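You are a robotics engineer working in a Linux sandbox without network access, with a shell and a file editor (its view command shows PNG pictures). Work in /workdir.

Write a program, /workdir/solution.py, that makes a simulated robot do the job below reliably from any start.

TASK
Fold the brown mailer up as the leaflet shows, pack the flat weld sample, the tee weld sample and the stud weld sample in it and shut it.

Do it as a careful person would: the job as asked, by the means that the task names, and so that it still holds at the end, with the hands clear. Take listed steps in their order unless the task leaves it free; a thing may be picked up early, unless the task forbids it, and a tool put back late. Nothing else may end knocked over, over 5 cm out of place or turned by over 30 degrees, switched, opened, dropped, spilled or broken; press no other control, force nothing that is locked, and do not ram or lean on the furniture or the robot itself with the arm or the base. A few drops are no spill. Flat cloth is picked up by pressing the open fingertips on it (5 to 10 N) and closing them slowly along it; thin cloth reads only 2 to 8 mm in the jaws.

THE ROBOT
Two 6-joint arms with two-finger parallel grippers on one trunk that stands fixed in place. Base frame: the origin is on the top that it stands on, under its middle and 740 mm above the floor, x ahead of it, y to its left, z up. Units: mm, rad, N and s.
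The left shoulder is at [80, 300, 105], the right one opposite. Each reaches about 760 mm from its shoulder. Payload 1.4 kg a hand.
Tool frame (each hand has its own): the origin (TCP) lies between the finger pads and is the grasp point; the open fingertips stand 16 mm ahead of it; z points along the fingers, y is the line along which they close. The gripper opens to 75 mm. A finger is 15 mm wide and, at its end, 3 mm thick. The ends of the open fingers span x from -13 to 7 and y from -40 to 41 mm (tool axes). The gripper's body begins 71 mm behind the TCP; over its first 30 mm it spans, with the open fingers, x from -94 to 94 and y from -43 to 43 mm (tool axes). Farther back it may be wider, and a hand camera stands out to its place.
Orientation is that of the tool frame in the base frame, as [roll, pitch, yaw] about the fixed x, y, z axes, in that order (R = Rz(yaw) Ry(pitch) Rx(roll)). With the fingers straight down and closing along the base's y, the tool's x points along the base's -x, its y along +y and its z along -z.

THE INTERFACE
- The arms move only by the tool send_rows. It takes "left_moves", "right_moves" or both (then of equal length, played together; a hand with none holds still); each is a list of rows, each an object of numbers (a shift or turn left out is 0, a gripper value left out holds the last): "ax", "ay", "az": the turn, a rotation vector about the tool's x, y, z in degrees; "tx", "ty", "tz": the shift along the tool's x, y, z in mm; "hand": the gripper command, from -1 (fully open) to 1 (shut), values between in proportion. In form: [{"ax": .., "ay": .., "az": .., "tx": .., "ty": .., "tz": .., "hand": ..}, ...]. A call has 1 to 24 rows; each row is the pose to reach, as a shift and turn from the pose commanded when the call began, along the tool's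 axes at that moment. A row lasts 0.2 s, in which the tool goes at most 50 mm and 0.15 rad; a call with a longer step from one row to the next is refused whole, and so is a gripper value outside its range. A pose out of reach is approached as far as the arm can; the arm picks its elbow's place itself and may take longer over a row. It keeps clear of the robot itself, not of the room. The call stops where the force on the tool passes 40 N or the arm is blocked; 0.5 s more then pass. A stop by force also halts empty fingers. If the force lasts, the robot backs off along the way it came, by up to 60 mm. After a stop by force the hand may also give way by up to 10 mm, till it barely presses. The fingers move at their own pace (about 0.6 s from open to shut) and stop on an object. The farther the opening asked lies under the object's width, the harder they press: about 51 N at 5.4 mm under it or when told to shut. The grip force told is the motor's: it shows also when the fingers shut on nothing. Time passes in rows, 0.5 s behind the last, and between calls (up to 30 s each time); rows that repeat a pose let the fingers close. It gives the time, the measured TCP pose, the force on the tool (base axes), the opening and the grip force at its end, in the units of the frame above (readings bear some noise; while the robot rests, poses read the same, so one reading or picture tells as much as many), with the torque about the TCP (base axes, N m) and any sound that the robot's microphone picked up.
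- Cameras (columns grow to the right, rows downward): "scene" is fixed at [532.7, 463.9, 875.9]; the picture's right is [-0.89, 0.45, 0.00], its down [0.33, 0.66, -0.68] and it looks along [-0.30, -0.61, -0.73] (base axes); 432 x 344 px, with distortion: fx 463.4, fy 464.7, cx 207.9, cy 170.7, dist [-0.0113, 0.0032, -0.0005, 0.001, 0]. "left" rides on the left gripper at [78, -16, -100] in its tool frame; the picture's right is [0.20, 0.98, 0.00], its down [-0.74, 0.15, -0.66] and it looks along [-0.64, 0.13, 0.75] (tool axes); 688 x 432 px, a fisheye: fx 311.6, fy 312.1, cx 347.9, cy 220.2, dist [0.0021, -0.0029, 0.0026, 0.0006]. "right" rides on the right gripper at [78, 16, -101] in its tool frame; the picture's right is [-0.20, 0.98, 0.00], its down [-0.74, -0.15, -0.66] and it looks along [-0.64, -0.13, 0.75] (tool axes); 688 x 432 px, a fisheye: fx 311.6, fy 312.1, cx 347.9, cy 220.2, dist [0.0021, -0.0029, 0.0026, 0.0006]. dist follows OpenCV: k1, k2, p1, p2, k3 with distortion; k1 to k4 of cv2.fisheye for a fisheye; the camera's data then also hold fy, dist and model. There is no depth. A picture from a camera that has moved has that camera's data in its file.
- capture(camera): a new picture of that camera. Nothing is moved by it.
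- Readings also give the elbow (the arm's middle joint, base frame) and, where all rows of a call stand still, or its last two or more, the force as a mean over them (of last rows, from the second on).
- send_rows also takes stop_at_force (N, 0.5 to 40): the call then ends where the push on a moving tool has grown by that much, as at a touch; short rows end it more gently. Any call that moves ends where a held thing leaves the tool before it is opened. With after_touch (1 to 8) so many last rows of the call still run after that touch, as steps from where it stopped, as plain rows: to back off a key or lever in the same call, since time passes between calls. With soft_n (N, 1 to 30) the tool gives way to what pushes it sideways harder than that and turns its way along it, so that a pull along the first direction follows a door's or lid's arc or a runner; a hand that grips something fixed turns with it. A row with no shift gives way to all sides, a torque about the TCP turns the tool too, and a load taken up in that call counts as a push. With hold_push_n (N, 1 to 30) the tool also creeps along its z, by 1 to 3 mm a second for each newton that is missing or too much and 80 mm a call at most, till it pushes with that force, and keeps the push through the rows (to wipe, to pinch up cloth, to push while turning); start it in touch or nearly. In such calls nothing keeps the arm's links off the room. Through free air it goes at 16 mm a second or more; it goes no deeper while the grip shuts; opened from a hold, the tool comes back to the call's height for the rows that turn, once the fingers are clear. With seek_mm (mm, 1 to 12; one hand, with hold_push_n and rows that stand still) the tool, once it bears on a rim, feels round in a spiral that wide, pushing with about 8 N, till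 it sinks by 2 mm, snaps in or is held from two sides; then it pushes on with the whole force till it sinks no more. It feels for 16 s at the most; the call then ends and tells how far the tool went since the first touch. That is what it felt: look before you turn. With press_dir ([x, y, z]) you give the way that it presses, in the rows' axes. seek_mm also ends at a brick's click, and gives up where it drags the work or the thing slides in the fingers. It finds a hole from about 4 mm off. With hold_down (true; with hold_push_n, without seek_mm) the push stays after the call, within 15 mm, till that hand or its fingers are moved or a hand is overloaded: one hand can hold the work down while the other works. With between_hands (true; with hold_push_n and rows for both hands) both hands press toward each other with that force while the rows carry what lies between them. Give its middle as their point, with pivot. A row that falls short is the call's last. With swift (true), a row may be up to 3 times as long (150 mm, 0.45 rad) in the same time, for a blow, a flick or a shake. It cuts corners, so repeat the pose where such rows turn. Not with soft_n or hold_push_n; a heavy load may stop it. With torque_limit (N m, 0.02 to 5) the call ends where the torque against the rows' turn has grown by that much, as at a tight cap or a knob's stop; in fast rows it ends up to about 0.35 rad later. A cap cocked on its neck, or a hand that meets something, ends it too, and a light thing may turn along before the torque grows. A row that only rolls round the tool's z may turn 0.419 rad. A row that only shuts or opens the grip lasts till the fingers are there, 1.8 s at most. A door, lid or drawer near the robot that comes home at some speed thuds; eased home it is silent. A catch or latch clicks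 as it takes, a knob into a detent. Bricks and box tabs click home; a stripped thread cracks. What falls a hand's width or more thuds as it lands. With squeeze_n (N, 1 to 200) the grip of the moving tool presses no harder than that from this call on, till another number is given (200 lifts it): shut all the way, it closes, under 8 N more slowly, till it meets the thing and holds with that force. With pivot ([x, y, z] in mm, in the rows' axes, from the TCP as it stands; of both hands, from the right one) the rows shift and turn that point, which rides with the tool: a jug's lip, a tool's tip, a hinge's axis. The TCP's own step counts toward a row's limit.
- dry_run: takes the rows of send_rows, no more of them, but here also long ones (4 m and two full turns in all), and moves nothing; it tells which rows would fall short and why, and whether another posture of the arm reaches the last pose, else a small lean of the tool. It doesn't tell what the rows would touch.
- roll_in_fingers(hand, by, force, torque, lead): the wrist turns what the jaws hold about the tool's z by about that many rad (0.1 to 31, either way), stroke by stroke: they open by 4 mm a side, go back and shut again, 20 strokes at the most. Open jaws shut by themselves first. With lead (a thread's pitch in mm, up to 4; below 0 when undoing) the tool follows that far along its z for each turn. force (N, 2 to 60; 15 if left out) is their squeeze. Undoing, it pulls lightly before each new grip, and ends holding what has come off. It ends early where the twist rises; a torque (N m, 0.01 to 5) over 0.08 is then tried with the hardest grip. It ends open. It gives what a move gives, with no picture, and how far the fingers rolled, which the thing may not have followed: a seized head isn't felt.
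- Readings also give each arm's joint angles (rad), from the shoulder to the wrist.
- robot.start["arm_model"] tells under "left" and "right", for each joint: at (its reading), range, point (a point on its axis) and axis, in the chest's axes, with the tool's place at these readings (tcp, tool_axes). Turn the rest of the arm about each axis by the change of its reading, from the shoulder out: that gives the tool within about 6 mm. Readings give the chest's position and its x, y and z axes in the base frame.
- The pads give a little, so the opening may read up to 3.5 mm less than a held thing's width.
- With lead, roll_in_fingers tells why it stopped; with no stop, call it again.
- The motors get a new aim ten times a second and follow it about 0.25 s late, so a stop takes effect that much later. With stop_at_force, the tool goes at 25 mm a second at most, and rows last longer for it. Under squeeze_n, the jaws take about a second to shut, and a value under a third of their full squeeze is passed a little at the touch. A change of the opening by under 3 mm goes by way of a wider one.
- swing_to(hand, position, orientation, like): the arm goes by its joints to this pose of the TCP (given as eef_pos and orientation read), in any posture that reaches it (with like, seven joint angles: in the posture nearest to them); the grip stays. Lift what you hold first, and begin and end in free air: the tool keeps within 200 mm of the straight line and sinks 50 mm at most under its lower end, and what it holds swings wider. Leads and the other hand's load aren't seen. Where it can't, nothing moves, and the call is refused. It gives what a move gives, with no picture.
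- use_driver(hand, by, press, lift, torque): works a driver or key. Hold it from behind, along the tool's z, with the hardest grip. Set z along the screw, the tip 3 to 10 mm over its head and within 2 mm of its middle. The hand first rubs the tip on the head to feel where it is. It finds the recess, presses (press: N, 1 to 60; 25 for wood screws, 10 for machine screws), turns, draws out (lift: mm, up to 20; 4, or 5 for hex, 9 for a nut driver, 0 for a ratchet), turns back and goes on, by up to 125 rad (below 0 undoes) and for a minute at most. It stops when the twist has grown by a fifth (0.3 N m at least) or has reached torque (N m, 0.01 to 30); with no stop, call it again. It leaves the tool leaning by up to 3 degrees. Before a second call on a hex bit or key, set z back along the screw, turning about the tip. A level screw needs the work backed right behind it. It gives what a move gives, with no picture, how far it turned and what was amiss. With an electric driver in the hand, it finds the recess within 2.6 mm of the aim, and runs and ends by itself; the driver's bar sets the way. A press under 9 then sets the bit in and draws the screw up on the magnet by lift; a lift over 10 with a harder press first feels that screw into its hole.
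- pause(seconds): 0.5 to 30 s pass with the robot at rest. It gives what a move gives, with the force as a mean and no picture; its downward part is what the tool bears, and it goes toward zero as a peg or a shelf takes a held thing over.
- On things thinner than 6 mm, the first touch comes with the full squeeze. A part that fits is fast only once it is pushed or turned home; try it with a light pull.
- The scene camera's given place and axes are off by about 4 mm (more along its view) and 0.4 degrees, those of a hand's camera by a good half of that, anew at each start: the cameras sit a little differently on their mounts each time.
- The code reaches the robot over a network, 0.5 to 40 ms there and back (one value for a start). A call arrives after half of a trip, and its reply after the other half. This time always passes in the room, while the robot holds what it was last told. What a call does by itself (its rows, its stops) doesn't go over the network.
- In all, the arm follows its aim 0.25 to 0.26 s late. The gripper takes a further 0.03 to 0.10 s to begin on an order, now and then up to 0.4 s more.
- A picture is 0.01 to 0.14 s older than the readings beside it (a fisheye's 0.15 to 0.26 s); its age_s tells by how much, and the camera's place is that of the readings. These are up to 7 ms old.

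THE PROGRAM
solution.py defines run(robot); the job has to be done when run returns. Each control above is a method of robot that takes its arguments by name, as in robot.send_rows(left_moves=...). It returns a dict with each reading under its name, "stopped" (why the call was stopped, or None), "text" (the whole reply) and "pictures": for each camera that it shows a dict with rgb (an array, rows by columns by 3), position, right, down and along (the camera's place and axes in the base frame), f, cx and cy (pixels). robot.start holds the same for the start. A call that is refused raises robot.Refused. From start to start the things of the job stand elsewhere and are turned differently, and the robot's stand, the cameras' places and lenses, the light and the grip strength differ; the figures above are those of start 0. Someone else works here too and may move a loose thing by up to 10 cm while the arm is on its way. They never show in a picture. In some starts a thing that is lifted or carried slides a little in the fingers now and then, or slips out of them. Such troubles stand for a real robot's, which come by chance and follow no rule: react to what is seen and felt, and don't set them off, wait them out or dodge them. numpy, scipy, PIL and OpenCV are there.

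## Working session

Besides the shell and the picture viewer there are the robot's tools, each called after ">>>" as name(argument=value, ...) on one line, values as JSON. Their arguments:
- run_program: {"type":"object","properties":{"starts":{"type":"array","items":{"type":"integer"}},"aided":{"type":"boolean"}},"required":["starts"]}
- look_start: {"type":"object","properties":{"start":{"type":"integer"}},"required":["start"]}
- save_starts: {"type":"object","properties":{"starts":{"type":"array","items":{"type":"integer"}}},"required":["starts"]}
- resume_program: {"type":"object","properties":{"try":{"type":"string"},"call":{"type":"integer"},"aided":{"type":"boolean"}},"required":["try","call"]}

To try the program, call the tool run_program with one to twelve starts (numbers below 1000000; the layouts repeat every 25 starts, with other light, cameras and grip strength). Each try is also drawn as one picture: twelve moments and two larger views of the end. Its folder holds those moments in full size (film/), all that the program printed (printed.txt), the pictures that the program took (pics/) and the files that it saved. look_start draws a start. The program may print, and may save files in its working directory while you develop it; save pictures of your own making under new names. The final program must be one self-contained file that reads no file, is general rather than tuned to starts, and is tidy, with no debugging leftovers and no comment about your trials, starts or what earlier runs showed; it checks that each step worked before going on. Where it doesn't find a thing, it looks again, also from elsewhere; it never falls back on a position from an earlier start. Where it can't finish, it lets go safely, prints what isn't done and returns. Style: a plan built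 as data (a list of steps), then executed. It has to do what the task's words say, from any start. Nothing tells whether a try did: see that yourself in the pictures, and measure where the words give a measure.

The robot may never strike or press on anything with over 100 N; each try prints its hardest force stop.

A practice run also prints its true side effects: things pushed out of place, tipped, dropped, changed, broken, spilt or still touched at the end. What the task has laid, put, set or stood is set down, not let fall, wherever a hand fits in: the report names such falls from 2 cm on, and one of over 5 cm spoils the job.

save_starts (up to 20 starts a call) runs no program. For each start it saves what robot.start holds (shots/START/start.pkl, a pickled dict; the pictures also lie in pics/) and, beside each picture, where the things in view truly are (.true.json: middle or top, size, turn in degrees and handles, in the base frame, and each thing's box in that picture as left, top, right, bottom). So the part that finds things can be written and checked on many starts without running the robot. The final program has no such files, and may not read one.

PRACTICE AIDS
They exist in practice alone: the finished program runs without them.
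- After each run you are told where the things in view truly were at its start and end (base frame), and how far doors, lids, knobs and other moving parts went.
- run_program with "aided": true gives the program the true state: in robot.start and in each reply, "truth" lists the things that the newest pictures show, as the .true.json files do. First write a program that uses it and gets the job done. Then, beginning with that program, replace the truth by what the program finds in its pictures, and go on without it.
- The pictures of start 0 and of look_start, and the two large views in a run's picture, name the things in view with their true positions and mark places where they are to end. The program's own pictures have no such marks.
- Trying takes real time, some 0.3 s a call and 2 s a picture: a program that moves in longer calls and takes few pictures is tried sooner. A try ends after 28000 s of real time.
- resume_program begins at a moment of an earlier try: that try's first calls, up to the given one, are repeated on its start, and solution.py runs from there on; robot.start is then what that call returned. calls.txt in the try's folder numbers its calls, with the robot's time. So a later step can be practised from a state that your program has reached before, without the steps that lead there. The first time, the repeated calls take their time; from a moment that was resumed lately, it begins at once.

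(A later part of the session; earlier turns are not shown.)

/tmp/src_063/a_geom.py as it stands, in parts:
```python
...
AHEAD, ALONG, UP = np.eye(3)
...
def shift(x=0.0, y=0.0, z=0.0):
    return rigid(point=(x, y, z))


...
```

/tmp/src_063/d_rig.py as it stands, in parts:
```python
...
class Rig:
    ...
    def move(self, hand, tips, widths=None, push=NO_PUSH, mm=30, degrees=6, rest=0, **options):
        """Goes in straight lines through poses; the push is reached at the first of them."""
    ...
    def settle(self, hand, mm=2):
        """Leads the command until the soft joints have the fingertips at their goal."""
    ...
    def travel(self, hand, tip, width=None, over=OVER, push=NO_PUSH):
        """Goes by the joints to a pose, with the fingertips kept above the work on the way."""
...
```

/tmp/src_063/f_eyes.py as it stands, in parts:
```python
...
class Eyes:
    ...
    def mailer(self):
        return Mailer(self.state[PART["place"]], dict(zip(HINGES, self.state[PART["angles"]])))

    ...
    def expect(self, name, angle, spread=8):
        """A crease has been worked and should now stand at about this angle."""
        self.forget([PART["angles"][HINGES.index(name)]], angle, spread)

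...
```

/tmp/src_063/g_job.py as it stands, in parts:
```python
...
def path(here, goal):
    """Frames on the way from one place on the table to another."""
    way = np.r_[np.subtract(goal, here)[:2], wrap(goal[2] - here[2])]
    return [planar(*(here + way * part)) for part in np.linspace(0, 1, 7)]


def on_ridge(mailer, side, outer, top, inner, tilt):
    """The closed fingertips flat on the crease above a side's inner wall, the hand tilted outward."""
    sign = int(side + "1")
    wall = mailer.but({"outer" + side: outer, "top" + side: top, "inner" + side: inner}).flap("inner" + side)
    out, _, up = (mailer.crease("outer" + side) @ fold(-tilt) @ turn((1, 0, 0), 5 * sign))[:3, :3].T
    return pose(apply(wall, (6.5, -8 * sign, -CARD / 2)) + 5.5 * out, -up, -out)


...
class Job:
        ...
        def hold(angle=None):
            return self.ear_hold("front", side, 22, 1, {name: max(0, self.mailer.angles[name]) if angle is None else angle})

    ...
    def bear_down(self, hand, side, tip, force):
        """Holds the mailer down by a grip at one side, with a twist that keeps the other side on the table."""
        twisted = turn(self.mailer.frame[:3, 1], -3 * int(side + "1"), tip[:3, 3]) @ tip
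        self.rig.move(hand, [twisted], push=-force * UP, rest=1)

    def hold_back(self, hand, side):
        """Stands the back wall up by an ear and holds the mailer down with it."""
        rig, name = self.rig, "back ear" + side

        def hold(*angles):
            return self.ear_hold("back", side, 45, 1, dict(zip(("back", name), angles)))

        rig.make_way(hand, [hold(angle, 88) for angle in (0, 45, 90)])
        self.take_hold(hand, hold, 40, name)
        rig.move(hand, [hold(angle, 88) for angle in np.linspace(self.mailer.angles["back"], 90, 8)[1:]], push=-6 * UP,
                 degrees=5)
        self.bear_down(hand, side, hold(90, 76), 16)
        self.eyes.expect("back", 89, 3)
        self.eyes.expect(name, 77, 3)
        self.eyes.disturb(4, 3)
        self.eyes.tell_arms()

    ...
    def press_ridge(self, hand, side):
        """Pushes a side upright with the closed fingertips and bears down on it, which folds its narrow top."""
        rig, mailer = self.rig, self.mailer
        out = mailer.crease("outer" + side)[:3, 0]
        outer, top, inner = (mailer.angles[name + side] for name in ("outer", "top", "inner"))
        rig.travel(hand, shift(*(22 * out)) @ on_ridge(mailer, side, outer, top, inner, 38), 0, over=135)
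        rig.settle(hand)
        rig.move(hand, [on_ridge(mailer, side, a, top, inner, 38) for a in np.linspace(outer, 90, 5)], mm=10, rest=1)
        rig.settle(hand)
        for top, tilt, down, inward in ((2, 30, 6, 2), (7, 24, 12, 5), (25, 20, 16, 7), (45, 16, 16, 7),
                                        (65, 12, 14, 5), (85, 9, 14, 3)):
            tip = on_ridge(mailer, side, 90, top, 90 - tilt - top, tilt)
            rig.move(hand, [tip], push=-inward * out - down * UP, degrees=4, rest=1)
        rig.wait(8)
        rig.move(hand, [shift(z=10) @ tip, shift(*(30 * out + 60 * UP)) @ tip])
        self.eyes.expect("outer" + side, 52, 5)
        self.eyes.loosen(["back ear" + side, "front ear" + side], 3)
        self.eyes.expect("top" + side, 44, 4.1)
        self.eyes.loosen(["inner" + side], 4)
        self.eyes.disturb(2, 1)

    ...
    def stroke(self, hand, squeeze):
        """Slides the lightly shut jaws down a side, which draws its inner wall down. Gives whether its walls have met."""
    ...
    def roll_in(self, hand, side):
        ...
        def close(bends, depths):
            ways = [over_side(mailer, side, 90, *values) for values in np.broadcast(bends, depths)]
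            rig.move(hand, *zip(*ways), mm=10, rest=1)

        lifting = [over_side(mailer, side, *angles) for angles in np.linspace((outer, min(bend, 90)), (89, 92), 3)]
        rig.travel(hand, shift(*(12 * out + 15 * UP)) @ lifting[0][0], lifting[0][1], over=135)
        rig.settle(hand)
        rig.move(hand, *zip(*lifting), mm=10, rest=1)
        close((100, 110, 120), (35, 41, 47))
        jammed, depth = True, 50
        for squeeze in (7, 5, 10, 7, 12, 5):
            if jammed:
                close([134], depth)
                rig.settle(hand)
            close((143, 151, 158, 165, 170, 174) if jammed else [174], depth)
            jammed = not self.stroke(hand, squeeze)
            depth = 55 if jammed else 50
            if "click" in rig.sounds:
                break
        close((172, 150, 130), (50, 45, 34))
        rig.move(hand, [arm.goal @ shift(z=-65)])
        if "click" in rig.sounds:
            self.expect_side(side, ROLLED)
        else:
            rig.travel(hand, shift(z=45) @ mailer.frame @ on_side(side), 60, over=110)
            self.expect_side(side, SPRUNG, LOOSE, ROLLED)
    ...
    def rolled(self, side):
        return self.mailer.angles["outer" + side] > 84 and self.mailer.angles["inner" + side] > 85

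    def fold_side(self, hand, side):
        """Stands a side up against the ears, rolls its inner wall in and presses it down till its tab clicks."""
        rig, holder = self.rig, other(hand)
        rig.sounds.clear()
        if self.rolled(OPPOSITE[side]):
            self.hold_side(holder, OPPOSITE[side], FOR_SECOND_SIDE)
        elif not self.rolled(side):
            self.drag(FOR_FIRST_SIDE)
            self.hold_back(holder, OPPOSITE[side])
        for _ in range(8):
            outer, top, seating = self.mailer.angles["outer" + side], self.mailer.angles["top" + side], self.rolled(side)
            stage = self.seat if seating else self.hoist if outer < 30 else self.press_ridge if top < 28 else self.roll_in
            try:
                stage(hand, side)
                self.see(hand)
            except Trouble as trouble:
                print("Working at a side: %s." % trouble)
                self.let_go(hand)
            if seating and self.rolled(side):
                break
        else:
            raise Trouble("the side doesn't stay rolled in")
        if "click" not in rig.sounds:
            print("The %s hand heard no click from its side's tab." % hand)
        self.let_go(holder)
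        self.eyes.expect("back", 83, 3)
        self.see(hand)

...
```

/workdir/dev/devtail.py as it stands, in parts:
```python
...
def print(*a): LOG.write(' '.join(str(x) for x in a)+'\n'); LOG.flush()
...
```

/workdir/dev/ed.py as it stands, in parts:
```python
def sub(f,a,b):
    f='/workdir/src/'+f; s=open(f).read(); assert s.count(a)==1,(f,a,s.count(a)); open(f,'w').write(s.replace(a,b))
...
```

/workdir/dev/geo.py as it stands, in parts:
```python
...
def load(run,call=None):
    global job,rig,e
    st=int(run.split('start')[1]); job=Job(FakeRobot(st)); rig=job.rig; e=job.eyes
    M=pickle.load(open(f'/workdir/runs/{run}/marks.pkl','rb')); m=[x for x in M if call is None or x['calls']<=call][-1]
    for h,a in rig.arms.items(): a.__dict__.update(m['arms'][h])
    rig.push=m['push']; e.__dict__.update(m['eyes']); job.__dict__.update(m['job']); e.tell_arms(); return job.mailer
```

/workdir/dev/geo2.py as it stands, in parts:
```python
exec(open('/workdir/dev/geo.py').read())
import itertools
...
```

```bash
cd /workdir; cat > /tmp/pr3.py <<'EOF'
import re,glob,sys,pickle
import numpy as np
for s in [2,4,6,8,9,10,11,13,14,18,24]:
    d='/workdir/runs/063_start%s'%s
    L=[re.sub(r' +',' ',l.rstrip()) for l in open(d+'/log.txt')]
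    S=pickle.load(open(d+'/shots.pkl','rb'))
    calls=[int(l.split()[1]) for l in L if l.startswith('--') and 'roll_in' in l]
    for c in calls[:2 if s not in(9,13) else 3]:
        a=[x for x in S if x['call']<=c][-1]; b=[x for x in S if x['call']>c][0]
        f=lambda x:' '.join('%s%.1f'%(n.replace('back ear','be').replace('front ear','fe'),x['truth'][1][n]) for n in('back','front','back ear-','front ear-','back ear+','front ear+'))
        print(s,c,f(a),'|',f(b))
EOF
python3 /tmp/pr3.py; python3 - <<'EOF'
import pickle
S=pickle.load(open('/workdir/runs/063_start9/shots.pkl','rb'))
x=[x for x in S if x['call']>545][0]
for k,v in x['things'].items():
    if 'left' in k or 'mailer' in k or 'back wall' in k: print(k,v)
EOF
```

```text
2 631 back88.6 front88.3 be-92.8 fe-92.6 be+75.2 fe+91.0 | back88.7 front88.2 be-89.5 fe-89.5 be+77.2 fe+90.9
2 754 back84.3 front87.9 be-89.9 fe-89.9 be+94.2 fe+99.3 | back84.3 front87.9 be-89.9 fe-89.9 be+88.3 fe+89.2
4 468 back88.9 front87.5 be-91.3 fe-91.0 be+80.5 fe+91.1 | back89.1 front87.4 be-89.4 fe-89.4 be+81.7 fe+91.1
4 587 back84.5 front87.3 be-89.9 fe-89.9 be+97.9 fe+106.8 | back84.5 front87.2 be-89.9 fe-89.9 be+89.4 fe+89.4
6 421 back90.7 front88.3 be-91.3 fe-91.2 be+81.8 fe+90.9 | back90.7 front88.3 be-89.5 fe-89.4 be+82.6 fe+90.9
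6 510 back84.1 front88.1 be-89.9 fe-89.9 be+96.2 fe+104.5 | back84.1 front88.1 be-89.9 fe-89.9 be+89.4 fe+89.4
8 531 back90.8 front88.5 be-91.7 fe-91.6 be+80.8 fe+90.6 | back90.9 front88.2 be-89.5 fe-89.5 be+82.6 fe+90.5
8 653 back84.4 front88.1 be-89.9 fe-89.9 be+94.4 fe+90.8 | back84.4 front88.0 be-89.9 fe-89.9 be+89.4 fe+89.4
9 498 back91.3 front88.0 be-91.8 fe-91.6 be+79.1 fe+90.5 | back91.6 front88.0 be-89.2 fe-89.5 be+80.1 fe+90.4
9 560 back91.6 front88.0 be-89.2 fe-89.5 be+80.1 fe+90.4 | back91.7 front87.8 be-89.1 fe-89.5 be+82.0 fe+90.3
9 619 back91.7 front87.8 be-89.1 fe-89.5 be+82.0 fe+90.3 | back91.7 front87.6 be-89.1 fe-89.7 be+83.1 fe+90.2
10 567 back89.4 front87.8 be-91.0 fe-90.7 be+81.5 fe+90.9 | back91.3 front87.7 be-89.5 fe-89.4 be+83.2 fe+90.9
10 658 back84.3 front87.6 be-89.9 fe-89.8 be+95.0 fe+100.8 | back84.3 front87.6 be-89.9 fe-89.9 be+89.4 fe+89.4
11 567 back90.4 front88.0 be-92.9 fe-92.8 be+79.3 fe+90.8 | back90.5 front88.0 be-89.5 fe-89.4 be+80.1 fe+90.7
11 675 back84.4 front87.9 be-89.9 fe-89.9 be+94.5 fe+100.3 | back84.4 front87.8 be-89.9 fe-89.9 be+89.4 fe+89.4
13 566 back90.1 front88.4 be-91.1 fe-91.4 be+80.4 fe+90.7 | back91.3 front88.3 be-89.1 fe-89.8 be+83.7 fe+90.7
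13 624 back91.3 front88.3 be-89.1 fe-89.8 be+83.7 fe+90.7 | back91.6 front88.4 be-88.9 fe-89.8 be+86.2 fe+90.6
13 684 back91.6 front88.4 be-88.9 fe-89.8 be+86.2 fe+90.6 | back91.6 front86.8 be-89.3 fe-89.1 be+87.3 fe+90.5
14 442 back90.7 front88.3 be-91.9 fe-91.7 be+79.4 fe+91.0 | back91.3 front88.2 be-89.5 fe-89.5 be+80.9 fe+91.0
14 540 back84.3 front88.1 be-90.0 fe-89.9 be+96.5 fe+104.7 | back84.3 front88.1 be-89.9 fe-89.9 be+89.4 fe+89.4
18 514 back91.0 front89.0 be-90.8 fe-90.7 be+79.4 fe+90.8 | back91.0 front88.9 be-89.5 fe-89.5 be+80.5 fe+90.7
18 630 back84.5 front88.8 be-89.9 fe-89.9 be+94.9 fe+100.4 | back84.5 front88.8 be-89.9 fe-89.9 be+89.4 fe+89.4
24 582 back89.2 front83.4 be-104.4 fe-95.3 be+82.2 fe+90.6 | back89.3 front83.4 be-89.4 fe-89.4 be+80.9 fe+90.5
24 680 back83.7 front84.0 be-89.9 fe-89.9 be+116.1 fe+117.1 | back83.7 front84.1 be-89.9 fe-89.9 be+89.4 fe+89.4
brown mailer {'name': 'brown mailer', 'centre': [264.0, -18.0, 2.0], 'size': [176.0, 103.0, 3.0], 'yaw': -126.0, 'tilt': 0, 'foot_top_z': [0.0, 3.0]}
back wall {'name': 'brown mailer back wall', 'centre': [305.0, -48.0, 32.0], 'moves': 'turns', 'axis': [-0.59, -0.8, 0.0], 'pivot': [305.0, -48.0, 2.0], 'now': 91.6, 'shut_open': [90.0, 0.0]}
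left front ear {'name': 'brown mailer left front ear', 'centre': [290.0, 68.0, 31.0], 'handles': [[304.0, 58.0, 28.0]], 'moves': 'turns', 'axis': [0.03, -0.02, -1.0], 'pivot': [272.0, 82.0, 33.0], 'now': 89.5, 'shut_open': [90.0, 0.0]}
left outer wall {'name': 'brown mailer left outer wall', 'centre': [328.0, 68.0, 26.0], 'moves': 'turns', 'axis': [0.8, -0.59, 0.0], 'pivot': [316.0, 53.0, 2.0], 'now': 52.0, 'shut_open': [90.0, 0.0]}
left back ear {'name': 'brown mailer left back ear', 'centre': [339.0, 32.0, 30.0], 'handles': [[326.0, 43.0, 26.0]], 'moves': 'turns', 'axis': [-0.02, 0.01, 1.0], 'pivot': [357.0, 19.0, 33.0], 'now': 89.2, 'shut_open': [90.0, 0.0]}
left wall top {'name': 'brown mailer left wall top', 'centre': [338.0, 83.0, 53.0], 'moves': 'turns', 'axis': [0.8, -0.59, 0.0], 'pivot': [339.0, 83.0, 50.0], 'now': 45.6, 'shut_open': [90.0, 0.0]}
left inner wall {'name': 'brown mailer left inner wall', 'centre': [321.0, 60.0, 65.0], 'handles': [[308.0, 42.0, 71.0]], 'moves': 'turns', 'axis': [0.8, -0.59, 0.0], 'pivot': [338.0, 83.0, 56.0], 'now': 66.3, 'shut_open': [90.0, 0.0]}
left lid wing {'name': 'brown mailer left lid wing', 'centre': [364.0, 32.0, 112.0], 'handles': [[378.0, 49.0, 122.0]], 'moves': 'turns', 'axis': [0.01, -0.01, 1.0], 'pivot': [350.0, 14.0, 111.0], 'now': -1.4, 'shut_open': [90.0, 0.0]}
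```

```bash
cd /workdir; cat dev/ed.py; cat > /tmp/ed1.py <<'EOF'
import sys; sys.path.insert(0,'/workdir/dev')
from ed import *
f='/workdir/src/g_job.py'
sub(f,'''np.linspace(self.mailer.angles["back"], 90, 8)[1:]], push=-6 * UP,
                 degrees=5)
        self.bear_down(hand, side, hold(90, 76), 16)
        self.eyes.expect("back", 89, 3)''','''np.linspace(self.mailer.angles["back"], 88, 8)[1:]], push=-6 * UP,
                 degrees=5)
        self.bear_down(hand, side, hold(87, 76), 16)
        self.eyes.expect("back", 87, 3)''')
sub(f,'''        outer, top, inner = (mailer.angles[name + side] for name in ("outer", "top", "inner"))
        rig.travel(hand, shift(*(22 * out)) @ on_ridge(mailer, side, outer, top, inner, 38), 0, over=135)
        rig.settle(hand)
        rig.move(hand, [on_ridge(mailer, side, a, top, inner, 38) for a in np.linspace(outer, 90, 5)], mm=10, rest=1)
        rig.settle(hand)
        for top, tilt, down, inward in ((2, 30, 6, 2), (7, 24, 12, 5), (25, 20, 16, 7), (45, 16, 16, 7),
                                        (65, 12, 14, 5), (85, 9, 14, 3)):
            tip = on_ridge(mailer, side, 90, top, 90 - tilt - top, tilt)
            rig.move(hand, [tip], push=-inward * out - down * UP, degrees=4, rest=1)
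''','''        outer, bent, inner = (mailer.angles[name + side] for name in ("outer", "top", "inner"))
        raising = [on_ridge(mailer, side, a, bent, min(inner, 52 - bent), 38) for a in np.linspace(outer, 90, 5)]
        rig.travel(hand, shift(*(22 * out)) @ raising[0], 0, over=135)
        rig.settle(hand)
        rig.move(hand, raising, mm=10, rest=1)
        rig.settle(hand)
        for top, tilt, down, inward in ((2, 30, 6, 2), (7, 24, 12, 5), (25, 20, 17, 7), (45, 16, 19, 7),
                                        (65, 12, 20, 5), (80, 8, 22, 4), (86, 4, 24, 3)):
            tip = on_ridge(mailer, side, 90, max(top, bent), 90 - tilt - max(top, bent), tilt)
            rig.move(hand, [tip], push=-inward * out - down * UP, degrees=4, rest=1)
''')
sub(f,'''self.eyes.expect("top" + side, 44, 4.1)''','''self.eyes.expect("top" + side, 50, 4.1)''')
sub(f,'''        jammed, depth = True, 50
        for squeeze in (7, 5, 10, 7, 12, 5):
            if jammed:
                close([134], depth)
                rig.settle(hand)
            close((143, 151, 158, 165, 170, 174) if jammed else [174], depth)
            jammed = not self.stroke(hand, squeeze)
            depth = 55 if jammed else 50
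''','''        met, depth = False, 50
        for squeeze in (7, 10, 7, 12, 7, 10):
            if not met:
                close([134], depth)
                rig.settle(hand)
                close((143, 151, 158, 165, 170), np.linspace(depth, 50, 7)[1:-1])
            close([174], 50)
            met, depth = self.stroke(hand, squeeze), 57
''')
sub(f,'''        for _ in range(8):
            outer, top, seating = self.mailer.angles["outer" + side], self.mailer.angles["top" + side], self.rolled(side)
            stage = self.seat if seating else self.hoist if outer < 30 else self.press_ridge if top < 28 else self.roll_in
            try:
''','''        stage = None
        for _ in range(10):
            flat, pressed, seating = self.mailer.angles["outer" + side] < 30, stage == self.press_ridge, self.rolled(side)
            stage = self.seat if seating else self.hoist if flat else self.roll_in if pressed else self.press_ridge
            try:
''')
EOF
python3 /tmp/ed1.py; sed -n 330,480p src/f_eyes.py; cat src/e_z_samples.py
```

```text
def sub(f,a,b):
    f='/workdir/src/'+f; s=open(f).read(); assert s.count(a)==1,(f,a,s.count(a)); open(f,'w').write(s.replace(a,b))
def cut(f,a,b,new):
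    f='/workdir/src/'+f; s=open(f).read(); i=s.index(a); j=s.index(b,i) if b else len(s); open(f,'w').write(s[:i]+new+s[j:])
                edge = np.float32(np.minimum((across - lengthwise) / 0.04, 1).clip(0) * usable)
                edge = cv2.dilate(edge, np.ones((3, 3), np.uint8))
                maps[layer, k] = edge - cv2.blur(edge, (15, 15))
        best = []
        for yaw in np.arange(-degrees, degrees + 1, 3):
            cells = np.round(apply(turn(UP, yaw), arms)[:, :2] / cell).astype(int) + margin
            bins = np.round((np.degrees(np.arctan2(along[:, 1], along[:, 0])) + yaw) / 15).astype(int) % 12
            score = sum(maps[layer, k][i:i + 2 * n + 1, j:j + 2 * n + 1]
                        for (i, j), layer, k in list(zip(cells, layers, bins))[::2])
            i, j = np.unravel_index(score.argmax(), score.shape)
            best.append((score.max(), (i - n) * cell, (j - n) * cell, yaw))
        return mailer.place + max(best)[1:]

    def locate(self, view, name, mm, degrees):
        """Fits the mailer to a picture after a wide search. A small shift is put down to the camera."""
        state, doubt = self.state.copy(), self.doubt.copy()
        place = self.search(view, name, mm, degrees)
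        self.state[PART["place"]] = place
        moves = self.edges(view, name).moves
        seen = moves @ (self.state - state)
        step = np.linalg.solve(np.linalg.inv(doubt) + moves.T @ moves / 900, moves.T @ seen / 900)
        if step @ np.linalg.solve(doubt, step) + np.sum((seen - moves @ step) ** 2) / 900 < (50 if self.unaimed(name) else 16):
            self.state, prior = state + step, state
        else:
            self.forget(PART["place"], place, [30, 30, 8])
            prior = self.state.copy()
        if self.fit(view, name, prior, 0.5 if self.unaimed(name) else 0.25):
            return True
        self.state, self.doubt = state, doubt
        return False

    def unaimed(self, name):
        return name in HANDS and np.trace(self.doubt[np.ix_(*[PART[name + " joints"]] * 2)]) > 18

    def see_fingers(self, view, hand):
        """Learns from the open fingertips' pixels how the camera sits on its hand."""
        arm = self.rig.arms[hand]
        for sign in (-1, 1):
            tip = apply(inverse(view.given) @ arm.tcp, (6.5, sign * (arm.width / 2 + 1.5), 15.5))
            mount = self.state[PART[hand]]
            at = [view.pixels(apply(inverse(nudge(mount + step)), tip)) for step in np.vstack([np.zeros(6), np.eye(6)])]
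            seen = view.fingertip(at[0])
            if seen is not None:
                moves = np.zeros((2, len(self.state)))
                moves[:, PART[hand]] = (at[1:] - at[0]).T
                self.measure(seen - at[0], moves, 0.7)

    def age(self, name):
        """Lets the passing errors fade as the arm moves, and the folded creases creep."""
        self.forget(PART["shake"], 0, UNKNOWNS["shake"])
        bent = PART["angles"][np.abs(self.state[PART["angles"]]) > 3]
        self.doubt[bent, bent] += 1
        if name in HANDS:
            joints, play = self.rig.arms[name].joints, PART[name + " play"]
            kept = np.exp(-np.linalg.norm(joints - self.posture[name]) / 0.8)
            self.posture[name] = joints
            self.state[play] *= kept
            self.doubt[play, :] *= kept
            self.doubt[:, play] *= kept
            self.doubt[play, play] += (1 - kept ** 2) * np.square(UNKNOWNS[name + " play"])

    def tell_arms(self):
        self.rig.mailer = self.mailer
        for hand, arm in self.rig.arms.items():
            before = arm.tip()
            arm.offsets = np.radians(self.state[PART[hand + " joints"]] + self.state[PART[hand + " play"]])
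            arm.footing = nudge(self.state[PART[hand + " footing"]])
            arm.goal = arm.tip() @ inverse(before) @ arm.goal

    def take(self, name):
        """A new picture. The table's colour in it is held near what that camera showed while the mailer lay flat."""
        self.rig.wait(0.5)
        self.age(name)
        view = View(self.rig.robot.capture(camera=name)["pictures"][name], self.rig.spheres())
        if name not in self.warm or self.mailer.angles["front"] < 5:
            self.warm[name] = max(view.warm, self.warm.get(name, 0))
        view.warm = np.clip(view.warm, self.warm[name] - 0.03, self.warm[name])
        return view

    def look(self, name):
        """Takes a picture and fits the mailer to it. Gives whether that worked."""
        view = self.take(name)
        prior, fits = (self.state, self.doubt), []
        for case in self.cases if self.cases and name in HANDS else [{}]:
            self.state, self.doubt = map(np.copy, prior)
            for crease, values in case.items():
                self.expect(crease, *values)
            if not self.unaimed(name) and self.fit(view, name, self.state.copy()) or self.locate(view, name, 120, 30):
                fits.append((self.support, self.state, self.doubt))
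        self.state, self.doubt = max(fits, key=lambda fit: fit[0])[1:] if fits else prior
        if fits and name in HANDS:
            self.cases = []
        self.tell_arms()
        self.last = view, self.camera(view, name)[0]
        return bool(fits)

    def glance(self, name):
        """Takes a picture for the samples alone."""
        view = self.take(name)
        self.tell_arms()
        self.last = view, self.camera(view, name)[0]

    def plan(self, middle, half, cell, inside=False):
        return Plan(*self.last, self.mailer, middle, half, cell, inside)

    def samples_in(self, plan):
        """The samples that a plan of the last picture shows, as {name: (fit, place)}."""
        found = {}
        for x, y, _ in plan.blobs(5):
            rough = self.plan((x, y), 110, 2)
            fit, place, name = max((*rough.match(name, [(x, y, yaw) for yaw in range(0, PERIOD[name], 15)]), name)
                                   for name in SAMPLES)
            if fit > 0.45:
                fit, place = self.plan(place, 84, 1).match(name, [np.add(place, (0, 0, a)) for a in range(-10, 11, 2)])
                found[name] = max((fit, place), found.get(name, (0,)))
        return found

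    def note_table(self):
        """Notes the samples and the free table in the last picture."""
        plan = self.plan(*TABLE, 5)
        self.table += plan.seen * np.where(plan.odd < 0.3, 1, -1)
        for name, sighting in self.samples_in(plan).items():
            self.sightings[name].append(sighting)

    def sample(self, name):
        """Where one clear sighting, or several that agree, put a sample; else None."""
        seen = self.sightings[name]
        weight, _, place = max([(sum(f - 0.45 for f, p in seen if distance(p, place) < 30), fit, place)
                                for fit, place in seen], default=(0, 0, None))
        return place if weight > 0.3 else None

    def sample_inside(self, name):
        """Where in the mailer's frame the last picture shows a sample on its floor; else None."""
        x, y, yaw = self.mailer.place
        plan = self.plan((x, y), 170, 2, True)
        for known in set(self.packed) - {name}:
            plan.blank_out(known, self.on_table(self.packed[known]))
        fit, place = plan.match(name, [(x, y, yaw + a) for a in range(0, PERIOD[name], 10)])
        return (*apply(inverse(self.mailer.frame), (*place[:2], 0))[:2], place[2] - yaw) if fit > 0.45 else None

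    def on_table(self, place):
        """A place in the mailer's frame, as one on the table."""
        return np.r_[apply(self.mailer.frame, (*place[:2], 0))[:2], place[2] + self.mailer.place[2]]

    def free(self, points):
        """How far points of the table are from anything that wasn't seen to be bare table."""
        i, j = np.moveaxis(np.round((points[..., :2] - TABLE[0] + TABLE[1]) / 5).astype(int), -1, 0)
        return 5 * cv2.distanceTransform(np.uint8(self.table > 0), cv2.DIST_L2, 3)[i, j]

# ---------------------------------------------------------------- the samples
# Sample frames: origin under the middle, x along the bar, the tee's stem or the stud's shank, z up.

def block(x0, x1, half_width, z0, z1):
    return np.array([(x, y, z) for x in (x0, x1) for y in (-half_width, half_width) for z in (z0, z1)], float)


def rod(x0, x1, radius, z):
    return np.array([(x, radius * cosd(a), z + radius * sind(a)) for x in (x0, x1) for a in range(0, 360, 36)])


SOLIDS = {"flat": [block(-50, 50, 15, 0, 16)],
          "tee": [block(-22, -12, 25, 0, 18), block(-12, 22, 5, 0, 18)],
          "stud": [block(-29, -21, 19, 0, 21), rod(-21, 21, 6.5, 10.5), rod(21, 29, 10.5, 10.5)]}
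# name: (width in the jaws, weight in N, where along it the jaws take it)
SAMPLES = {"flat": (30, 3.7, 0), "tee": (10, 1.2, 7), "stud": (13, 0.9, 0)}
HOPELESS = 110  # how awkward a grasp may be at the most
PERIOD = {"flat": 180, "tee": 360, "stud": 360}
FOOT = (62, 300), (42, 106)  # middle and half size of the plate that an arm stands on


def grasp(name, lean, roll, half):
    """The fingertips' pose in a sample's frame: leaning along it and across it, the sloping fingers clear of its ends."""
    across, _, along = SAMPLES[name]
    height = 4 + 5.5 * sind(lean) + abs(sind(roll)) * (across / 2 + 6)
    tip = turn(AHEAD, roll) @ pose((0, 0, 0), (-sind(lean), 0, -cosd(lean)), AHEAD)
    return shift(along, 0, height) @ turn(UP, half) @ shift(6.5 - lean / 3) @ tip


class Plan:
    """A picture laid flat on the table: where the table can be seen, and where something grey lies on it."""

    def __init__(self, view, camera, mailer, middle, half, cell, inside=False):
        self.eye, self.cell, steps = camera[:3, 3], cell, np.arange(-half, half + 1, cell)
        self.ground = np.stack(np.meshgrid(steps + middle[0], steps + middle[1], [0.0], indexing="ij"), -1)[:, :, 0]
        at = view.pixels(apply(inverse(camera), self.ground))
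        rgb = view.sample(view.smooth, at)
        grey, warmth = rgb.mean(2), rgb[..., 0] - rgb[..., 2]
        tint = warmth / (rgb[..., 0] + rgb[..., 2] + 20)
        seen = (view.sample(np.ones_like(view.grey), at) > 0.99) & (np.linalg.norm(at - view.middle, axis=2) < 335)
        seen &= np.linalg.norm(self.ground - self.eye, axis=2) < 2.6 * self.eye[2]
        seen &= (np.abs(np.abs(self.ground[..., :2]) - FOOT[0]) > FOOT[1]).any(2) | (self.ground[..., 0] < 0)
        if inside:
            seen &= (np.abs(apply(inverse(mailer.frame), self.ground))[..., :2] < (84, 54)).all(2)
        points = self.ground[seen] + CARD * UP
        seen[seen] = ~shadowed(view.blockers + (0, 0, 0, 2.5), self.eye, points) & ~covered(mailer.panels, self.eye, points)
        warm = np.percentile(tint[seen], 75) if inside and seen.any() else view.warm
        self.seen, self.wood = seen, seen & (tint > warm - 0.07)
        usual = [self.around(values) for values in (warmth, tint, grey)]
        self.light = grey / usual[2].clip(8)
        paler = (usual[1] - tint - 0.025) / 0.04
        paler = paler - 0.6 if inside else np.minimum(paler, (0.8 - warmth / usual[0].clip(8)) / 0.25)
        self.metal = np.float32(np.maximum(paler, (0.58 - self.light) / 0.14).clip(0, 1) * seen)
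        self.odd = 0.4 * self.metal if inside else np.float32(np.where(seen, np.maximum(self.metal, ~self.wood), 0.5))
        self.inside = inside

    def around(self, values):
        """The mean of some values over the wood and card nearby."""
        n = int(120 / self.cell) | 1
        weights = np.float32(self.wood) + 1e-4
        return cv2.blur(values * weights, (n, n)) / cv2.blur(weights, (n, n))

    def blobs(self, most):
        """The middles of small grey things, the clearest first."""
        score = cv2.GaussianBlur(self.metal, (0, 0), 10 / self.cell) - cv2.GaussianBlur(self.odd, (0, 0), 36 / self.cell)
        peaks = (score > 0.14) & (score == cv2.dilate(score, np.ones((int(75 / self.cell),) * 2, np.uint8)))
        return self.ground[peaks][np.argsort(-score[peaks])[:most]]

    def blank_out(self, name, place):
        """Leaves out a sample whose place is known."""
        shape = cv2.dilate(self.shape(name, np.array(place)), np.ones((3, 3), np.uint8))
        i, j = np.round((place[:2] - self.ground[0, 0, :2]) / self.cell).astype(int) - len(shape) // 2
        for image in (self.metal, self.odd):
            image[i:i + len(shape), j:j + len(shape)] *= 1 - shape

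    def shape(self, name, place):
        """A sample's outline as the camera would show it, in a square about its place."""
        half, n = 76, int(76 / self.cell)
        mask = np.zeros((2 * n + 1, 2 * n + 1), np.uint8)
        for solid in SOLIDS[name]:
            rays = apply(planar(*place), solid) - self.eye
            flat = (self.eye - rays * self.eye[2] / rays[:, 2:])[:, :2] - place[:2]
            cv2.fillConvexPoly(mask, cv2.convexHull(np.int32(8 * (flat[:, ::-1] + half) / self.cell)), 1, shift=3)
        return mask

    def match(self, name, places):
        """Slides a sample's outlines over the plan. Gives how well the best one fits, and its place."""
        best, ones = [], [np.ones((int(2 * mm / self.cell) | 1,) * 2, np.uint8) for mm in (3, 12)]
        for place in places:
            inside = self.shape(name, np.array(place))
            near, far = (cv2.dilate(inside, kernel) for kernel in ones)
            hit, stray = (cv2.matchTemplate(image, np.float32(mask), cv2.TM_CCORR)
                          for image, mask in ((self.metal, inside), (self.odd, 1.5 * far - near - 0.5 * inside)))
            fit, n = hit / (inside.sum() + stray), len(inside)
            i, j = np.unravel_index(fit.argmax(), fit.shape)
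            light = np.percentile(self.light[i:i + n, j:j + n][inside > 0], 70)
            unlike = {"flat": light - 0.85, "tee": 0.6 - light, "stud": light - 0.65}[name] * (not self.inside)
            best.append((fit[i, j] - max(0, unlike), (*self.ground[i + n // 2, j + n // 2, :2], place[2])))
        return max(best)


def footprint(name, place, margin=0):
    """Points that cover a sample's place on the table."""
    x, y = np.abs(np.vstack(SOLIDS[name])[:, :2]).max(0) + margin
    return apply(planar(*place), [(a, b, 0) for a in np.linspace(-x, x, 7) for b in (-y, 0, y)])Traceback (most recent call last):
  File "/tmp/ed1.py", line 4, in <module>
    sub(f,'''np.linspace(self.mailer.angles["back"], 90, 8)[1:]], push=-6 * UP,
    ~~~^^^^^^^^^^^^^^^^^^^^^^^^^^^^^^^^^^^^^^^^^^^^^^^^^^^^^^^^^^^^^^^^^^^^^^^^
                     degrees=5)
                     ^^^^^^^^^^
    ...<3 lines>...
            self.bear_down(hand, side, hold(87, 76), 16)
            ^^^^^^^^^^^^^^^^^^^^^^^^^^^^^^^^^^^^^^^^^^^^
            self.eyes.expect("back", 87, 3)''')
            ^^^^^^^^^^^^^^^^^^^^^^^^^^^^^^^^^^^
  File "/workdir/dev/ed.py", line 2, in sub
    f='/workdir/src/'+f; s=open(f).read(); assert s.count(a)==1,(f,a,s.count(a)); open(f,'w').write(s.replace(a,b))
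                           ~~~~^^^
FileNotFoundError: [Errno 2] No such file or directory: '/workdir/src//workdir/src/g_job.py'
```

```bash
cd /workdir; cat src/h_pack.py; grep -nE "samples|stud|Trying|==" runs/063_start3/log.txt | sed 's/  */ /g' | cut -c1-130 | head -70
```

```text
    def find_sample(self, name):
        """Where a sample lies on the table, within reach. Looks around for it if that isn't known."""
        eyes, lookouts = self.eyes, self.look_around()
        while True:
            place = eyes.sample(name)
            if place is None:
                hand = next(lookouts, None)
                if not hand:
                    raise Trouble("the %s sample isn't to be seen" % name)
                eyes.glance(hand)
                eyes.note_table()
            elif any(self.best_grasp(hand, name)[0] < HOPELESS for hand in HANDS):
                return place
            else:
                eyes.sightings[name] = [seen for seen in eyes.sightings[name] if distance(seen[1], place) > 30]

    def best_grasp(self, hand, name):
        """How awkward a sample is for a hand, and the values of the least awkward grasp."""
        arm, place, options = self.rig.arms[hand], self.eyes.sample(name), []
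        for lean, roll, half in product((0, 12, 25, 38), (0, 8, -8, 16, -16), (0, 180)):
            tip = planar(*place) @ grasp(name, lean, roll, half)
            room = self.rig.room(hand, [tip, tip @ shift(z=-50)], (), SAMPLES[name][0] + 34)
            cost = lean + 1.2 * abs(roll) + roll ** 2 / 12 + 4 * max(0, 14 - room) - 0.02 * min(room, 60)
            if cost < HOPELESS:
                cost += 2 * max(0, 50 - clearance(arm.spheres(arm.readings_for(tip)[0]), POLE[3:]))
            options.append((cost, (lean, roll, half)))
            if cost < 0:
                break
        cost, values = min(options)
        return cost + 0.1 * max(0, distance(place, arm.foot) - 420), values

    def pick(self, hand, name):
        """Grips a sample from above and lifts it. Gives the fingertips' pose in the sample's frame."""
        rig, eyes, arm, (across, weight, _) = self.rig, self.eyes, self.rig.arms[hand], SAMPLES[name]
        for _ in range(4):
            place = self.find_sample(name)
            cost, (lean, roll, half) = self.best_grasp(hand, name)
            if cost > HOPELESS:
                raise Trouble("the %s hand has no room at the %s sample" % (hand, name))
            tip = planar(*place) @ grasp(name, lean, roll, half)
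            rig.make_way(hand, [tip])
            rig.travel(hand, tip @ shift(z=-70), 70)
            eyes.glance(hand)
            fit, seen = eyes.samples_in(eyes.plan(place, 220, 5)).get(name, (0, None))
            eyes.sightings[name] = [(1, seen)] if fit > 0.55 else []
            if fit > 0.55 and max(distance(seen, place), abs(wrap(seen[2] - place[2], 180))) < 20:
                break
        else:
            raise Trouble("the %s sample isn't where it was seen" % name)
        half += 180 * (abs(wrap(seen[2] - place[2])) > 90)
        tip = self.picked_at = planar(*seen) @ grasp(name, lean, roll, half)
        rig.move(hand, [tip @ shift(z=-28)], across + 34, rest=1)
        rig.settle(hand)
        rig.move(hand, [tip], mm=12, rest=1)
        rig.grip(hand, 0)
        self.check_grip(hand, name)
        arm.load = np.array([(x, 0, 11, 16) for x in (-40, -16, 8, 32)], float)
        rig.move(hand, [shift(z=20) @ tip], push=weight * UP, mm=10)
        return grasp(name, lean, 0, half)

    def check_grip(self, hand, name):
        arm = self.rig.arms[hand]
        if abs(arm.width - SAMPLES[name][0] + 1) > 3.5:
            arm.load = POLE[:0]
            raise Trouble("the %s sample isn't in the %s hand" % (name, hand))

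    def set_down(self, hand, name, goal):
        """Lowers the sample in a hand till the fingertips are at a pose, and lets go of it."""
        rig, (across, weight, _) = self.rig, SAMPLES[name]
        self.check_grip(hand, name)
        rig.settle(hand)
        rig.move(hand, [shift(z=10) @ goal], push=weight * UP, mm=14, rest=1)
        rig.settle(hand)
        self.check_grip(hand, name)
        rig.move(hand, [goal], mm=3, rest=2)
        rig.arms[hand].load = POLE[:0]
        rig.grip(hand, across + 8)
        rig.move(hand, [goal @ shift(z=-25), goal @ shift(z=-85)], mm=14)

    def in_the_way(self, points):
        """Which points of the table the hands or the flat blank will pass over while it is folded."""
        taken = np.linalg.norm(points[..., :2] - FOR_FLAPS[:2], axis=-1) < 250
        for place in path(self.mailer.place, FOR_FLAPS) + path(FOR_FLAPS, FOR_FIRST_SIDE):
            flat = apply(inverse(place), points)[..., :2]
            for hull in HULLS.values():
                taken |= (flat @ hull[:, :2].T + hull[:, 2]).max(-1) < 32
        return taken

    def free_spot(self, hand, name, hold):
        """A place on bare table and out of the way where a hand can set a sample down; or None."""
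        rig, eyes, (x, y, _) = self.rig, self.eyes, self.rig.arms[hand].foot
        spots = np.array([(x + reach * cosd(bearing), y + reach * sind(bearing), bearing + yaw)
                          for reach in range(170, 380, 15) for bearing in range(-90, 91, 5) for yaw in (0, 90)])
        points = np.array([footprint(name, spot) for spot in spots])
        room = eyes.free(points).min(1)
        for known in (footprint(k, eyes.sample(k)) for k in SAMPLES if k != name and eyes.sample(k) is not None):
            room = np.minimum(room, np.linalg.norm(points[:, :, None] - known, axis=3).min((1, 2)) - 22)
        cost = (0.02 * np.linalg.norm(spots[:, :2] - eyes.sample(name)[:2], axis=1) - np.minimum(room, 26)
                + 0.04 * np.abs(np.hypot(spots[:, 0] - x, spots[:, 1] - y) - 270)
                - 0.06 * np.linalg.norm(spots[:, :2] - FOR_FLAPS[:2], axis=1).clip(0, 400))
        usable = (room > 12) & ~self.in_the_way(points).any(1)
        for spot in spots[usable][np.argsort(cost[usable])[:40]]:
            rooms = [min(rig.room(hand, [planar(*spot) @ turn(UP, half) @ tip], (), 60)
                         for tip in (hold, pose(hold[:3, 3], -UP, hold[:3, 0]))) for half in (0, 180)]
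            if max(rooms) > 15:
                return (*spot[:2], spot[2] + 180 * np.argmax(rooms))
        return None

    def set_aside(self, name):
        """Moves a sample to a place where it is out of the way and easy to take."""
        rig, eyes, lookouts = self.rig, self.eyes, self.look_around()
        grasps = sorted((*self.best_grasp(hand, name), hand) for hand in HANDS)
        while True:
            spots = [(hand, self.free_spot(hand, name, grasp(name, lean, 0, half)))
                     for cost, (lean, _, half), hand in grasps if cost < min(HOPELESS, grasps[0][0] + 45)]
            hand, spot = next(((hand, spot) for hand, spot in spots if spot), (None, None))
            if spot:
                break
            hand = next(lookouts, None)
            if not hand:
                raise Trouble("there is no free place for the %s sample" % name)
            eyes.glance(hand)
            eyes.note_table()
        hold = self.pick(hand, name)
        spot = self.free_spot(hand, name, hold) or spot
        rig.make_way(hand, [planar(*spot) @ hold])
        rig.travel(hand, shift(z=40) @ planar(*spot) @ hold, over=48, push=SAMPLES[name][1] * UP)
        self.set_down(hand, name, planar(*spot) @ hold)
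        eyes.sightings[name] = [(1, spot)]
        eyes.disturb(2, 1)

    def clear_away(self, name):
        """Sets a sample aside if it lies where the mailer is to be folded, or where it is awkward to take."""
        if (self.in_the_way(footprint(name, self.find_sample(name))).any()
                or min(self.best_grasp(hand, name)[0] for hand in HANDS) > 10):
            self.set_aside(name)

    def lies_inside(self, name):
        """Looks into the mailer from both ends for a sample that is no longer on the table."""
        for hand, arm in self.rig.arms.items():
            above = pose((0, -15, 95), -UP, arm.side * AHEAD)
            self.rig.make_way(hand, [self.mailer.frame @ above])
            self.approach(hand, lambda: self.mailer.frame @ above, 60, over=100)
            place = self.eyes.sample_inside(name)
            if place is not None:
                self.eyes.packed[name] = place
                return True
        return False

    def pack(self, name, x, y, roll):
        """Lays a sample on the mailer's floor, x toward the hand that brought the tee or brings this one."""
        rig, eyes = self.rig, self.eyes
        self.drag(FOR_PACKING, 18)
        if eyes.sample(name) is None and self.lies_inside(name):
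            return
        self.find_sample(name)
        if min(self.best_grasp(hand, name)[0] for hand in HANDS) > 24:
            self.set_aside(name)
        hand = min(HANDS, key=lambda hand: self.best_grasp(hand, name)[0])
        side = rig.arms[hand].side
        x *= np.sign(eyes.packed["tee"][0]) if "tee" in eyes.packed else side
        hold = self.pick(hand, name)
        hold = turn(UP, 180 * (hold[0, 0] * side < 0)) @ hold

        def goal():
            return self.mailer.frame @ shift(x, y - 15, CARD) @ turn(AHEAD, roll) @ shift(y=15) @ hold

        rig.make_way(hand, [goal()])
        self.approach(hand, lambda: goal() @ shift(z=-85), over=100, push=SAMPLES[name][1] * UP)
        self.set_down(hand, name, goal())
        eyes.sightings[name] = []
        self.see(hand)
        if eyes.sample_inside(name) is None:
            print("The %s sample was set down in the mailer, but the picture doesn't show it clearly." % name)
        eyes.packed[name] = (x, y, 0) if eyes.sample_inside(name) is None else eyes.sample_inside(name)
2:== 2 0 find the mailer t=1
4:5 samples flat 0.85 d3,1,-2 stud 0.53 d-1,-1,-1
6:8 samples stud 0.84 d-1,0,0 tee 0.70 d-3,0,0 flat 0.61 d3,-1,0
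8:11 samples 
10:14 samples flat 0.90 d3,3,-1 tee 0.50 d1,0,2
11:== 14 1 aim the right hand t=20
13:19 samples tee 0.53 d195,82,-11 flat 0.66 d-156,-383,18
15:22 samples tee 0.70 d2,1,0
17:25 samples tee 0.61 d184,77,-77
19:28 samples stud 0.85 d0,0,-2 tee 0.78 d0,-1,-2
20:== 28 2 aim the left hand t=43
21:33 samples tee 0.48 d184,132,-73 flat 0.66 d-221,334,-83
22:38 samples flat 0.83 d2,-1,1 tee 0.69 d-10,9,-120
30:== 53 3 clear the flat sample away t=88
31:59 samples stud 0.89 d-1,0,0 tee 0.60 d-3,0,6
39:== 73 4 clear the tee sample away t=120
40:77 samples tee 0.48 d457,-219,129
41:81 samples tee 0.52 d-320,522,-14
42:83 l 129,258,75 e 2,-2,1 F -2,1,2 w70.3/0 stud:-13,163,11/157/t0 
43:84 wait stud:-35,221,11/152/t0
44:85 samples tee 0.49 d-532,312,18
45:89 samples 
46:94 samples flat 0.87 d1,-2,0
47:98 samples flat 0.60 d-429,-880,-75
48:101 samples flat 0.57 d-129,78,15
49:104 samples flat 0.62 d-445,-1136,-75
50:108 samples tee 0.50 d-413,522,-1
51:113 samples 
52:117 samples flat 0.55 d59,77,15
53:120 samples tee 0.78 d11,-2,-119
54:123 samples flat 0.48 d150,76,15
55:126 samples tee 0.78 d0,-2,-1
56:129 samples flat 0.49 d211,105,-85
57:132 samples tee 0.77 d1,-1,1
58:136 samples tee 0.48 d-418,376,20
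59:141 samples tee 0.57 d-349,614,3
60:145 samples flat 0.87 d-1,0,0
61:148 samples tee 0.49 d442,-210,12
62:152 samples tee 0.48 d-447,349,29
63:Trying to clear the stud sample away: the stud sample isn't to be seen.
68:== 161 recovered t=264
69:165 samples 
70:169 samples flat 0.87 d0,-1,0
71:173 samples flat 0.61 d-429,-881,-75
72:176 samples flat 0.57 d-188,79,15
73:179 samples flat 0.62 d-445,-1138,-75
74:183 samples tee 0.50 d-414,522,-1
75:188 samples 
76:192 samples flat 0.55 d54,77,15
77:195 samples tee 0.77 d12,-2,-119
78:198 samples flat 0.47 d150,76,15
79:201 samples tee 0.78 d0,-2,-1
80:204 samples flat 0.48 d211,106,-85
81:207 samples tee 0.77 d1,-2,3
82:211 samples tee 0.48 d-419,376,20
83:216 samples tee 0.55 d-349,614,5
84:220 samples flat 0.87 d-3,1,0
85:223 samples tee 0.49 d444,-214,12
86:227 samples tee 0.49 d-448,349,29
87:Trying to clear the stud sample away: the stud sample isn't to be seen.
92:== 236 recovered t=378
93:240 samples 
94:244 samples flat 0.87 d1,-2,0
95:248 samples flat 0.62 d-431,-880,-75
96:251 samples flat 0.56 d-150,79,15
97:254 samples flat 0.63 d-446,-1135,-75
98:258 samples tee 0.50 d-413,523,-1
99:263 samples 
100:267 samples flat 0.55 d58,77,15
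101:270 samples tee 0.82 d-2,-5,-3
```

```bash
cd /workdir; sed -i "s#f='/workdir/src/g_job.py'#f='g_job.py'#" /tmp/ed1.py; python3 /tmp/ed1.py; cat dev/ol.py | head -80; grep -nE "samples|flat|Trying|==|STOP" runs/063_start24/log.txt | sed 's/  */ /g' | cut -c1-130 | awk -F: '$1>330' | head -70
```

```text
# offline helpers
import glob,pickle,json,time,sys
exec(''.join(open(f).read() for f in sorted(glob.glob('/workdir/src/[a-y]_*.py'))))
np.set_printoptions(suppress=True,precision=1,linewidth=200)
class FakeRobot:
    def __init__(s,start): s.start=pickle.load(open(f'/workdir/shots/{start%25}/start.pkl','rb'))
def truth0(start):
    T={}
    for f in glob.glob(f'/workdir/shots/{start}/pics/*.true.json'):
        t=json.load(open(f)); t=t if isinstance(t,list) else t['things']
        T.update({x['name']:x for x in t})
    return T
def draw(eyes,view,name):
    im=np.ascontiguousarray(view.rgb[...,::-1].astype(np.uint8)); e=eyes.edges(view,name)
    if len(e.at):
        o,s=eyes.matches(view,e,1.5*e.noise+.6)
        for a,f,c in zip(e.at,s.max(1)>0,e.cut): cv2.circle(im,tuple(int(v) for v in np.round(a*8)),7,((0,255,0) if c else (255,200,0)) if f else (0,0,255),-1,cv2.LINE_AA,3)
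    return im
def grid(ims,c,s=1):
    ims=[cv2.resize(i,None,fx=s,fy=s,interpolation=cv2.INTER_AREA) for i in ims]; H=max(i.shape[0] for i in ims); W=max(i.shape[1] for i in ims); out=np.zeros((H*-(-len(ims)//c),W*c,3),np.uint8)
    for k,i in enumerate(ims): out[k//c*H:k//c*H+i.shape[0],k%c*W:k%c*W+i.shape[1]]=i
    cv2.imwrite('/tmp/m.png',out)
def loadrun(run):
    d=sorted(glob.glob(f'/workdir/runs/{run.rstrip(chr(47))}*'))[0]; S=pickle.load(open(d+'/shots.pkl','rb'))
    F=sorted([f for f in glob.glob(d+'/pics/*.png') if '/000_' not in f],key=lambda f:int(f.split('/')[-1].split('_')[0]))[-len(S):]
    for s,f in zip(S,F): s['pic']['rgb']=cv2.imread(f)[...,::-1].copy()
    return int(d.split('start')[-1]),S
def setarms(rig,s):
    for h,a in rig.arms.items(): a.joints=s['q'][h]; a.width=s['w'][h]; a.tcp=a.chain(a.joints)[0]
def marks(run):
    with open(glob.glob(f'/workdir/runs/{run}*')[0]+'/marks.pkl','rb') as f:
        while f.peek(1):
            m=pickle.load(f); m['eyes']['table']=m['eyes']['table'].astype(float); yield m
def jobat(run,call):
    st=int(run.split('start')[1]); job=Job(FakeRobot(st)); m=[m for m in marks(run) if m['calls']<=call][-1]
    for h,a in job.rig.arms.items(): a.__dict__.update(m['arms'][h])
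    job.eyes.__dict__.update(m['eyes']); job.rig.mailer=job.mailer; return job
374:== 759 15 fold the other side t=1303
380:777 samples tee 0.81 d-1,1,1 stud 0.82 d-6,4,-3
381:781 samples 
382:785 samples tee 0.55 d-354,-499,57
383:789 samples tee 0.47 d-457,-352,160 flat 0.56 d-317,44,-34
384:793 samples tee 0.87 d-2,2,-1 stud 0.88 d-2,1,1 flat 0.61 d43,327,9
385:796 samples 
386:800 samples tee 0.57 d-106,-231,59 stud 0.88 d0,0,-1
387:804 samples 
388:808 samples tee 0.74 d-4,0,1 flat 0.61 d-92,326,7
389:812 samples 
390:815 samples flat 0.58 d-215,327,7
391:818 samples flat 0.66 d-479,-867,-83
392:822 samples flat 0.55 d0,-4,7 tee 0.54 d-391,-352,-133
393:827 samples tee 0.51 d-446,-447,-116
394:831 samples tee 0.82 d-3,0,-1 stud 0.83 d-7,2,-3
395:834 samples 
396:837 samples stud 0.86 d-2,1,1 flat 0.60 d153,326,7
397:840 samples 
398:843 samples stud 0.52 d1,0,-3
399:Trying to pack the flat sample: the flat sample isn't to be seen.
404:== 852 recovered t=1455
407:867 samples 
408:872 samples tee 0.54 d-354,-498,57
409:877 samples tee 0.47 d-459,-345,158 flat 0.56 d-322,49,-34
410:881 samples tee 0.86 d-2,2,-1 stud 0.88 d-2,1,1 flat 0.61 d40,327,9
411:885 samples tee 0.73 d-3,-2,-3 flat 0.61 d-95,330,7
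412:890 samples flat 0.59 d-192,330,7
413:893 samples 
414:898 samples tee 0.57 d-106,-231,57 stud 0.85 d0,1,-1
415:902 samples 
416:906 samples tee 0.76 d-3,1,1 flat 0.62 d-121,327,7
417:910 samples 
418:913 samples flat 0.56 d-170,327,7
419:916 samples flat 0.66 d-479,-867,-83
420:920 samples flat 0.55 d1,-4,7 tee 0.54 d-391,-352,-133
421:925 samples tee 0.51 d-446,-448,-116
422:929 samples tee 0.82 d-2,1,1 stud 0.83 d-7,2,-1
423:932 samples 
424:935 samples stud 0.86 d-2,1,-1 flat 0.60 d155,326,5
425:938 samples 
426:941 samples stud 0.53 d1,0,-3
427:944 samples 
428:948 samples tee 0.55 d-353,-497,57
429:953 samples tee 0.47 d-458,-348,154 flat 0.57 d-321,45,-34
430:957 samples tee 0.86 d-2,2,-1 stud 0.88 d-2,2,1 flat 0.61 d40,328,9
431:Trying to pack the flat sample: the flat sample isn't to be seen.
436:== 967 recovered t=1645
439:983 samples 
440:987 samples flat 0.60 d-2,-4,9 stud 0.86 d-1,0,-1
441:990 samples 
442:994 samples tee 0.77 d-3,0,1 flat 0.60 d-95,326,7
443:998 samples flat 0.62 d-202,329,7
444:1002 samples 
445:1006 samples flat 0.56 d-168,327,7
446:1009 samples flat 0.67 d-479,-868,-83
447:1013 samples flat 0.55 d0,-4,7 tee 0.54 d-391,-352,-131
448:1018 samples tee 0.51 d-448,-446,-115
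449:1022 samples tee 0.82 d-2,1,1 stud 0.82 d-7,2,-3
450:1025 samples 
451:1028 samples stud 0.86 d-2,1,1 flat 0.60 d154,326,7
452:1031 samples 
453:1034 samples stud 0.55 d1,1,-5
454:1037 samples 
455:1041 samples tee 0.55 d-353,-498,59
456:1046 samples tee 0.47 d-459,-349,154 flat 0.56 d-317,40,-34
457:1050 samples tee 0.86 d-2,2,-1 stud 0.87 d-2,1,1 flat 0.61 d41,328,7
458:1053 samples 
459:1057 samples tee 0.57 d-106,-231,59 stud 0.86 d0,0,-1
460:1061 samples 
```

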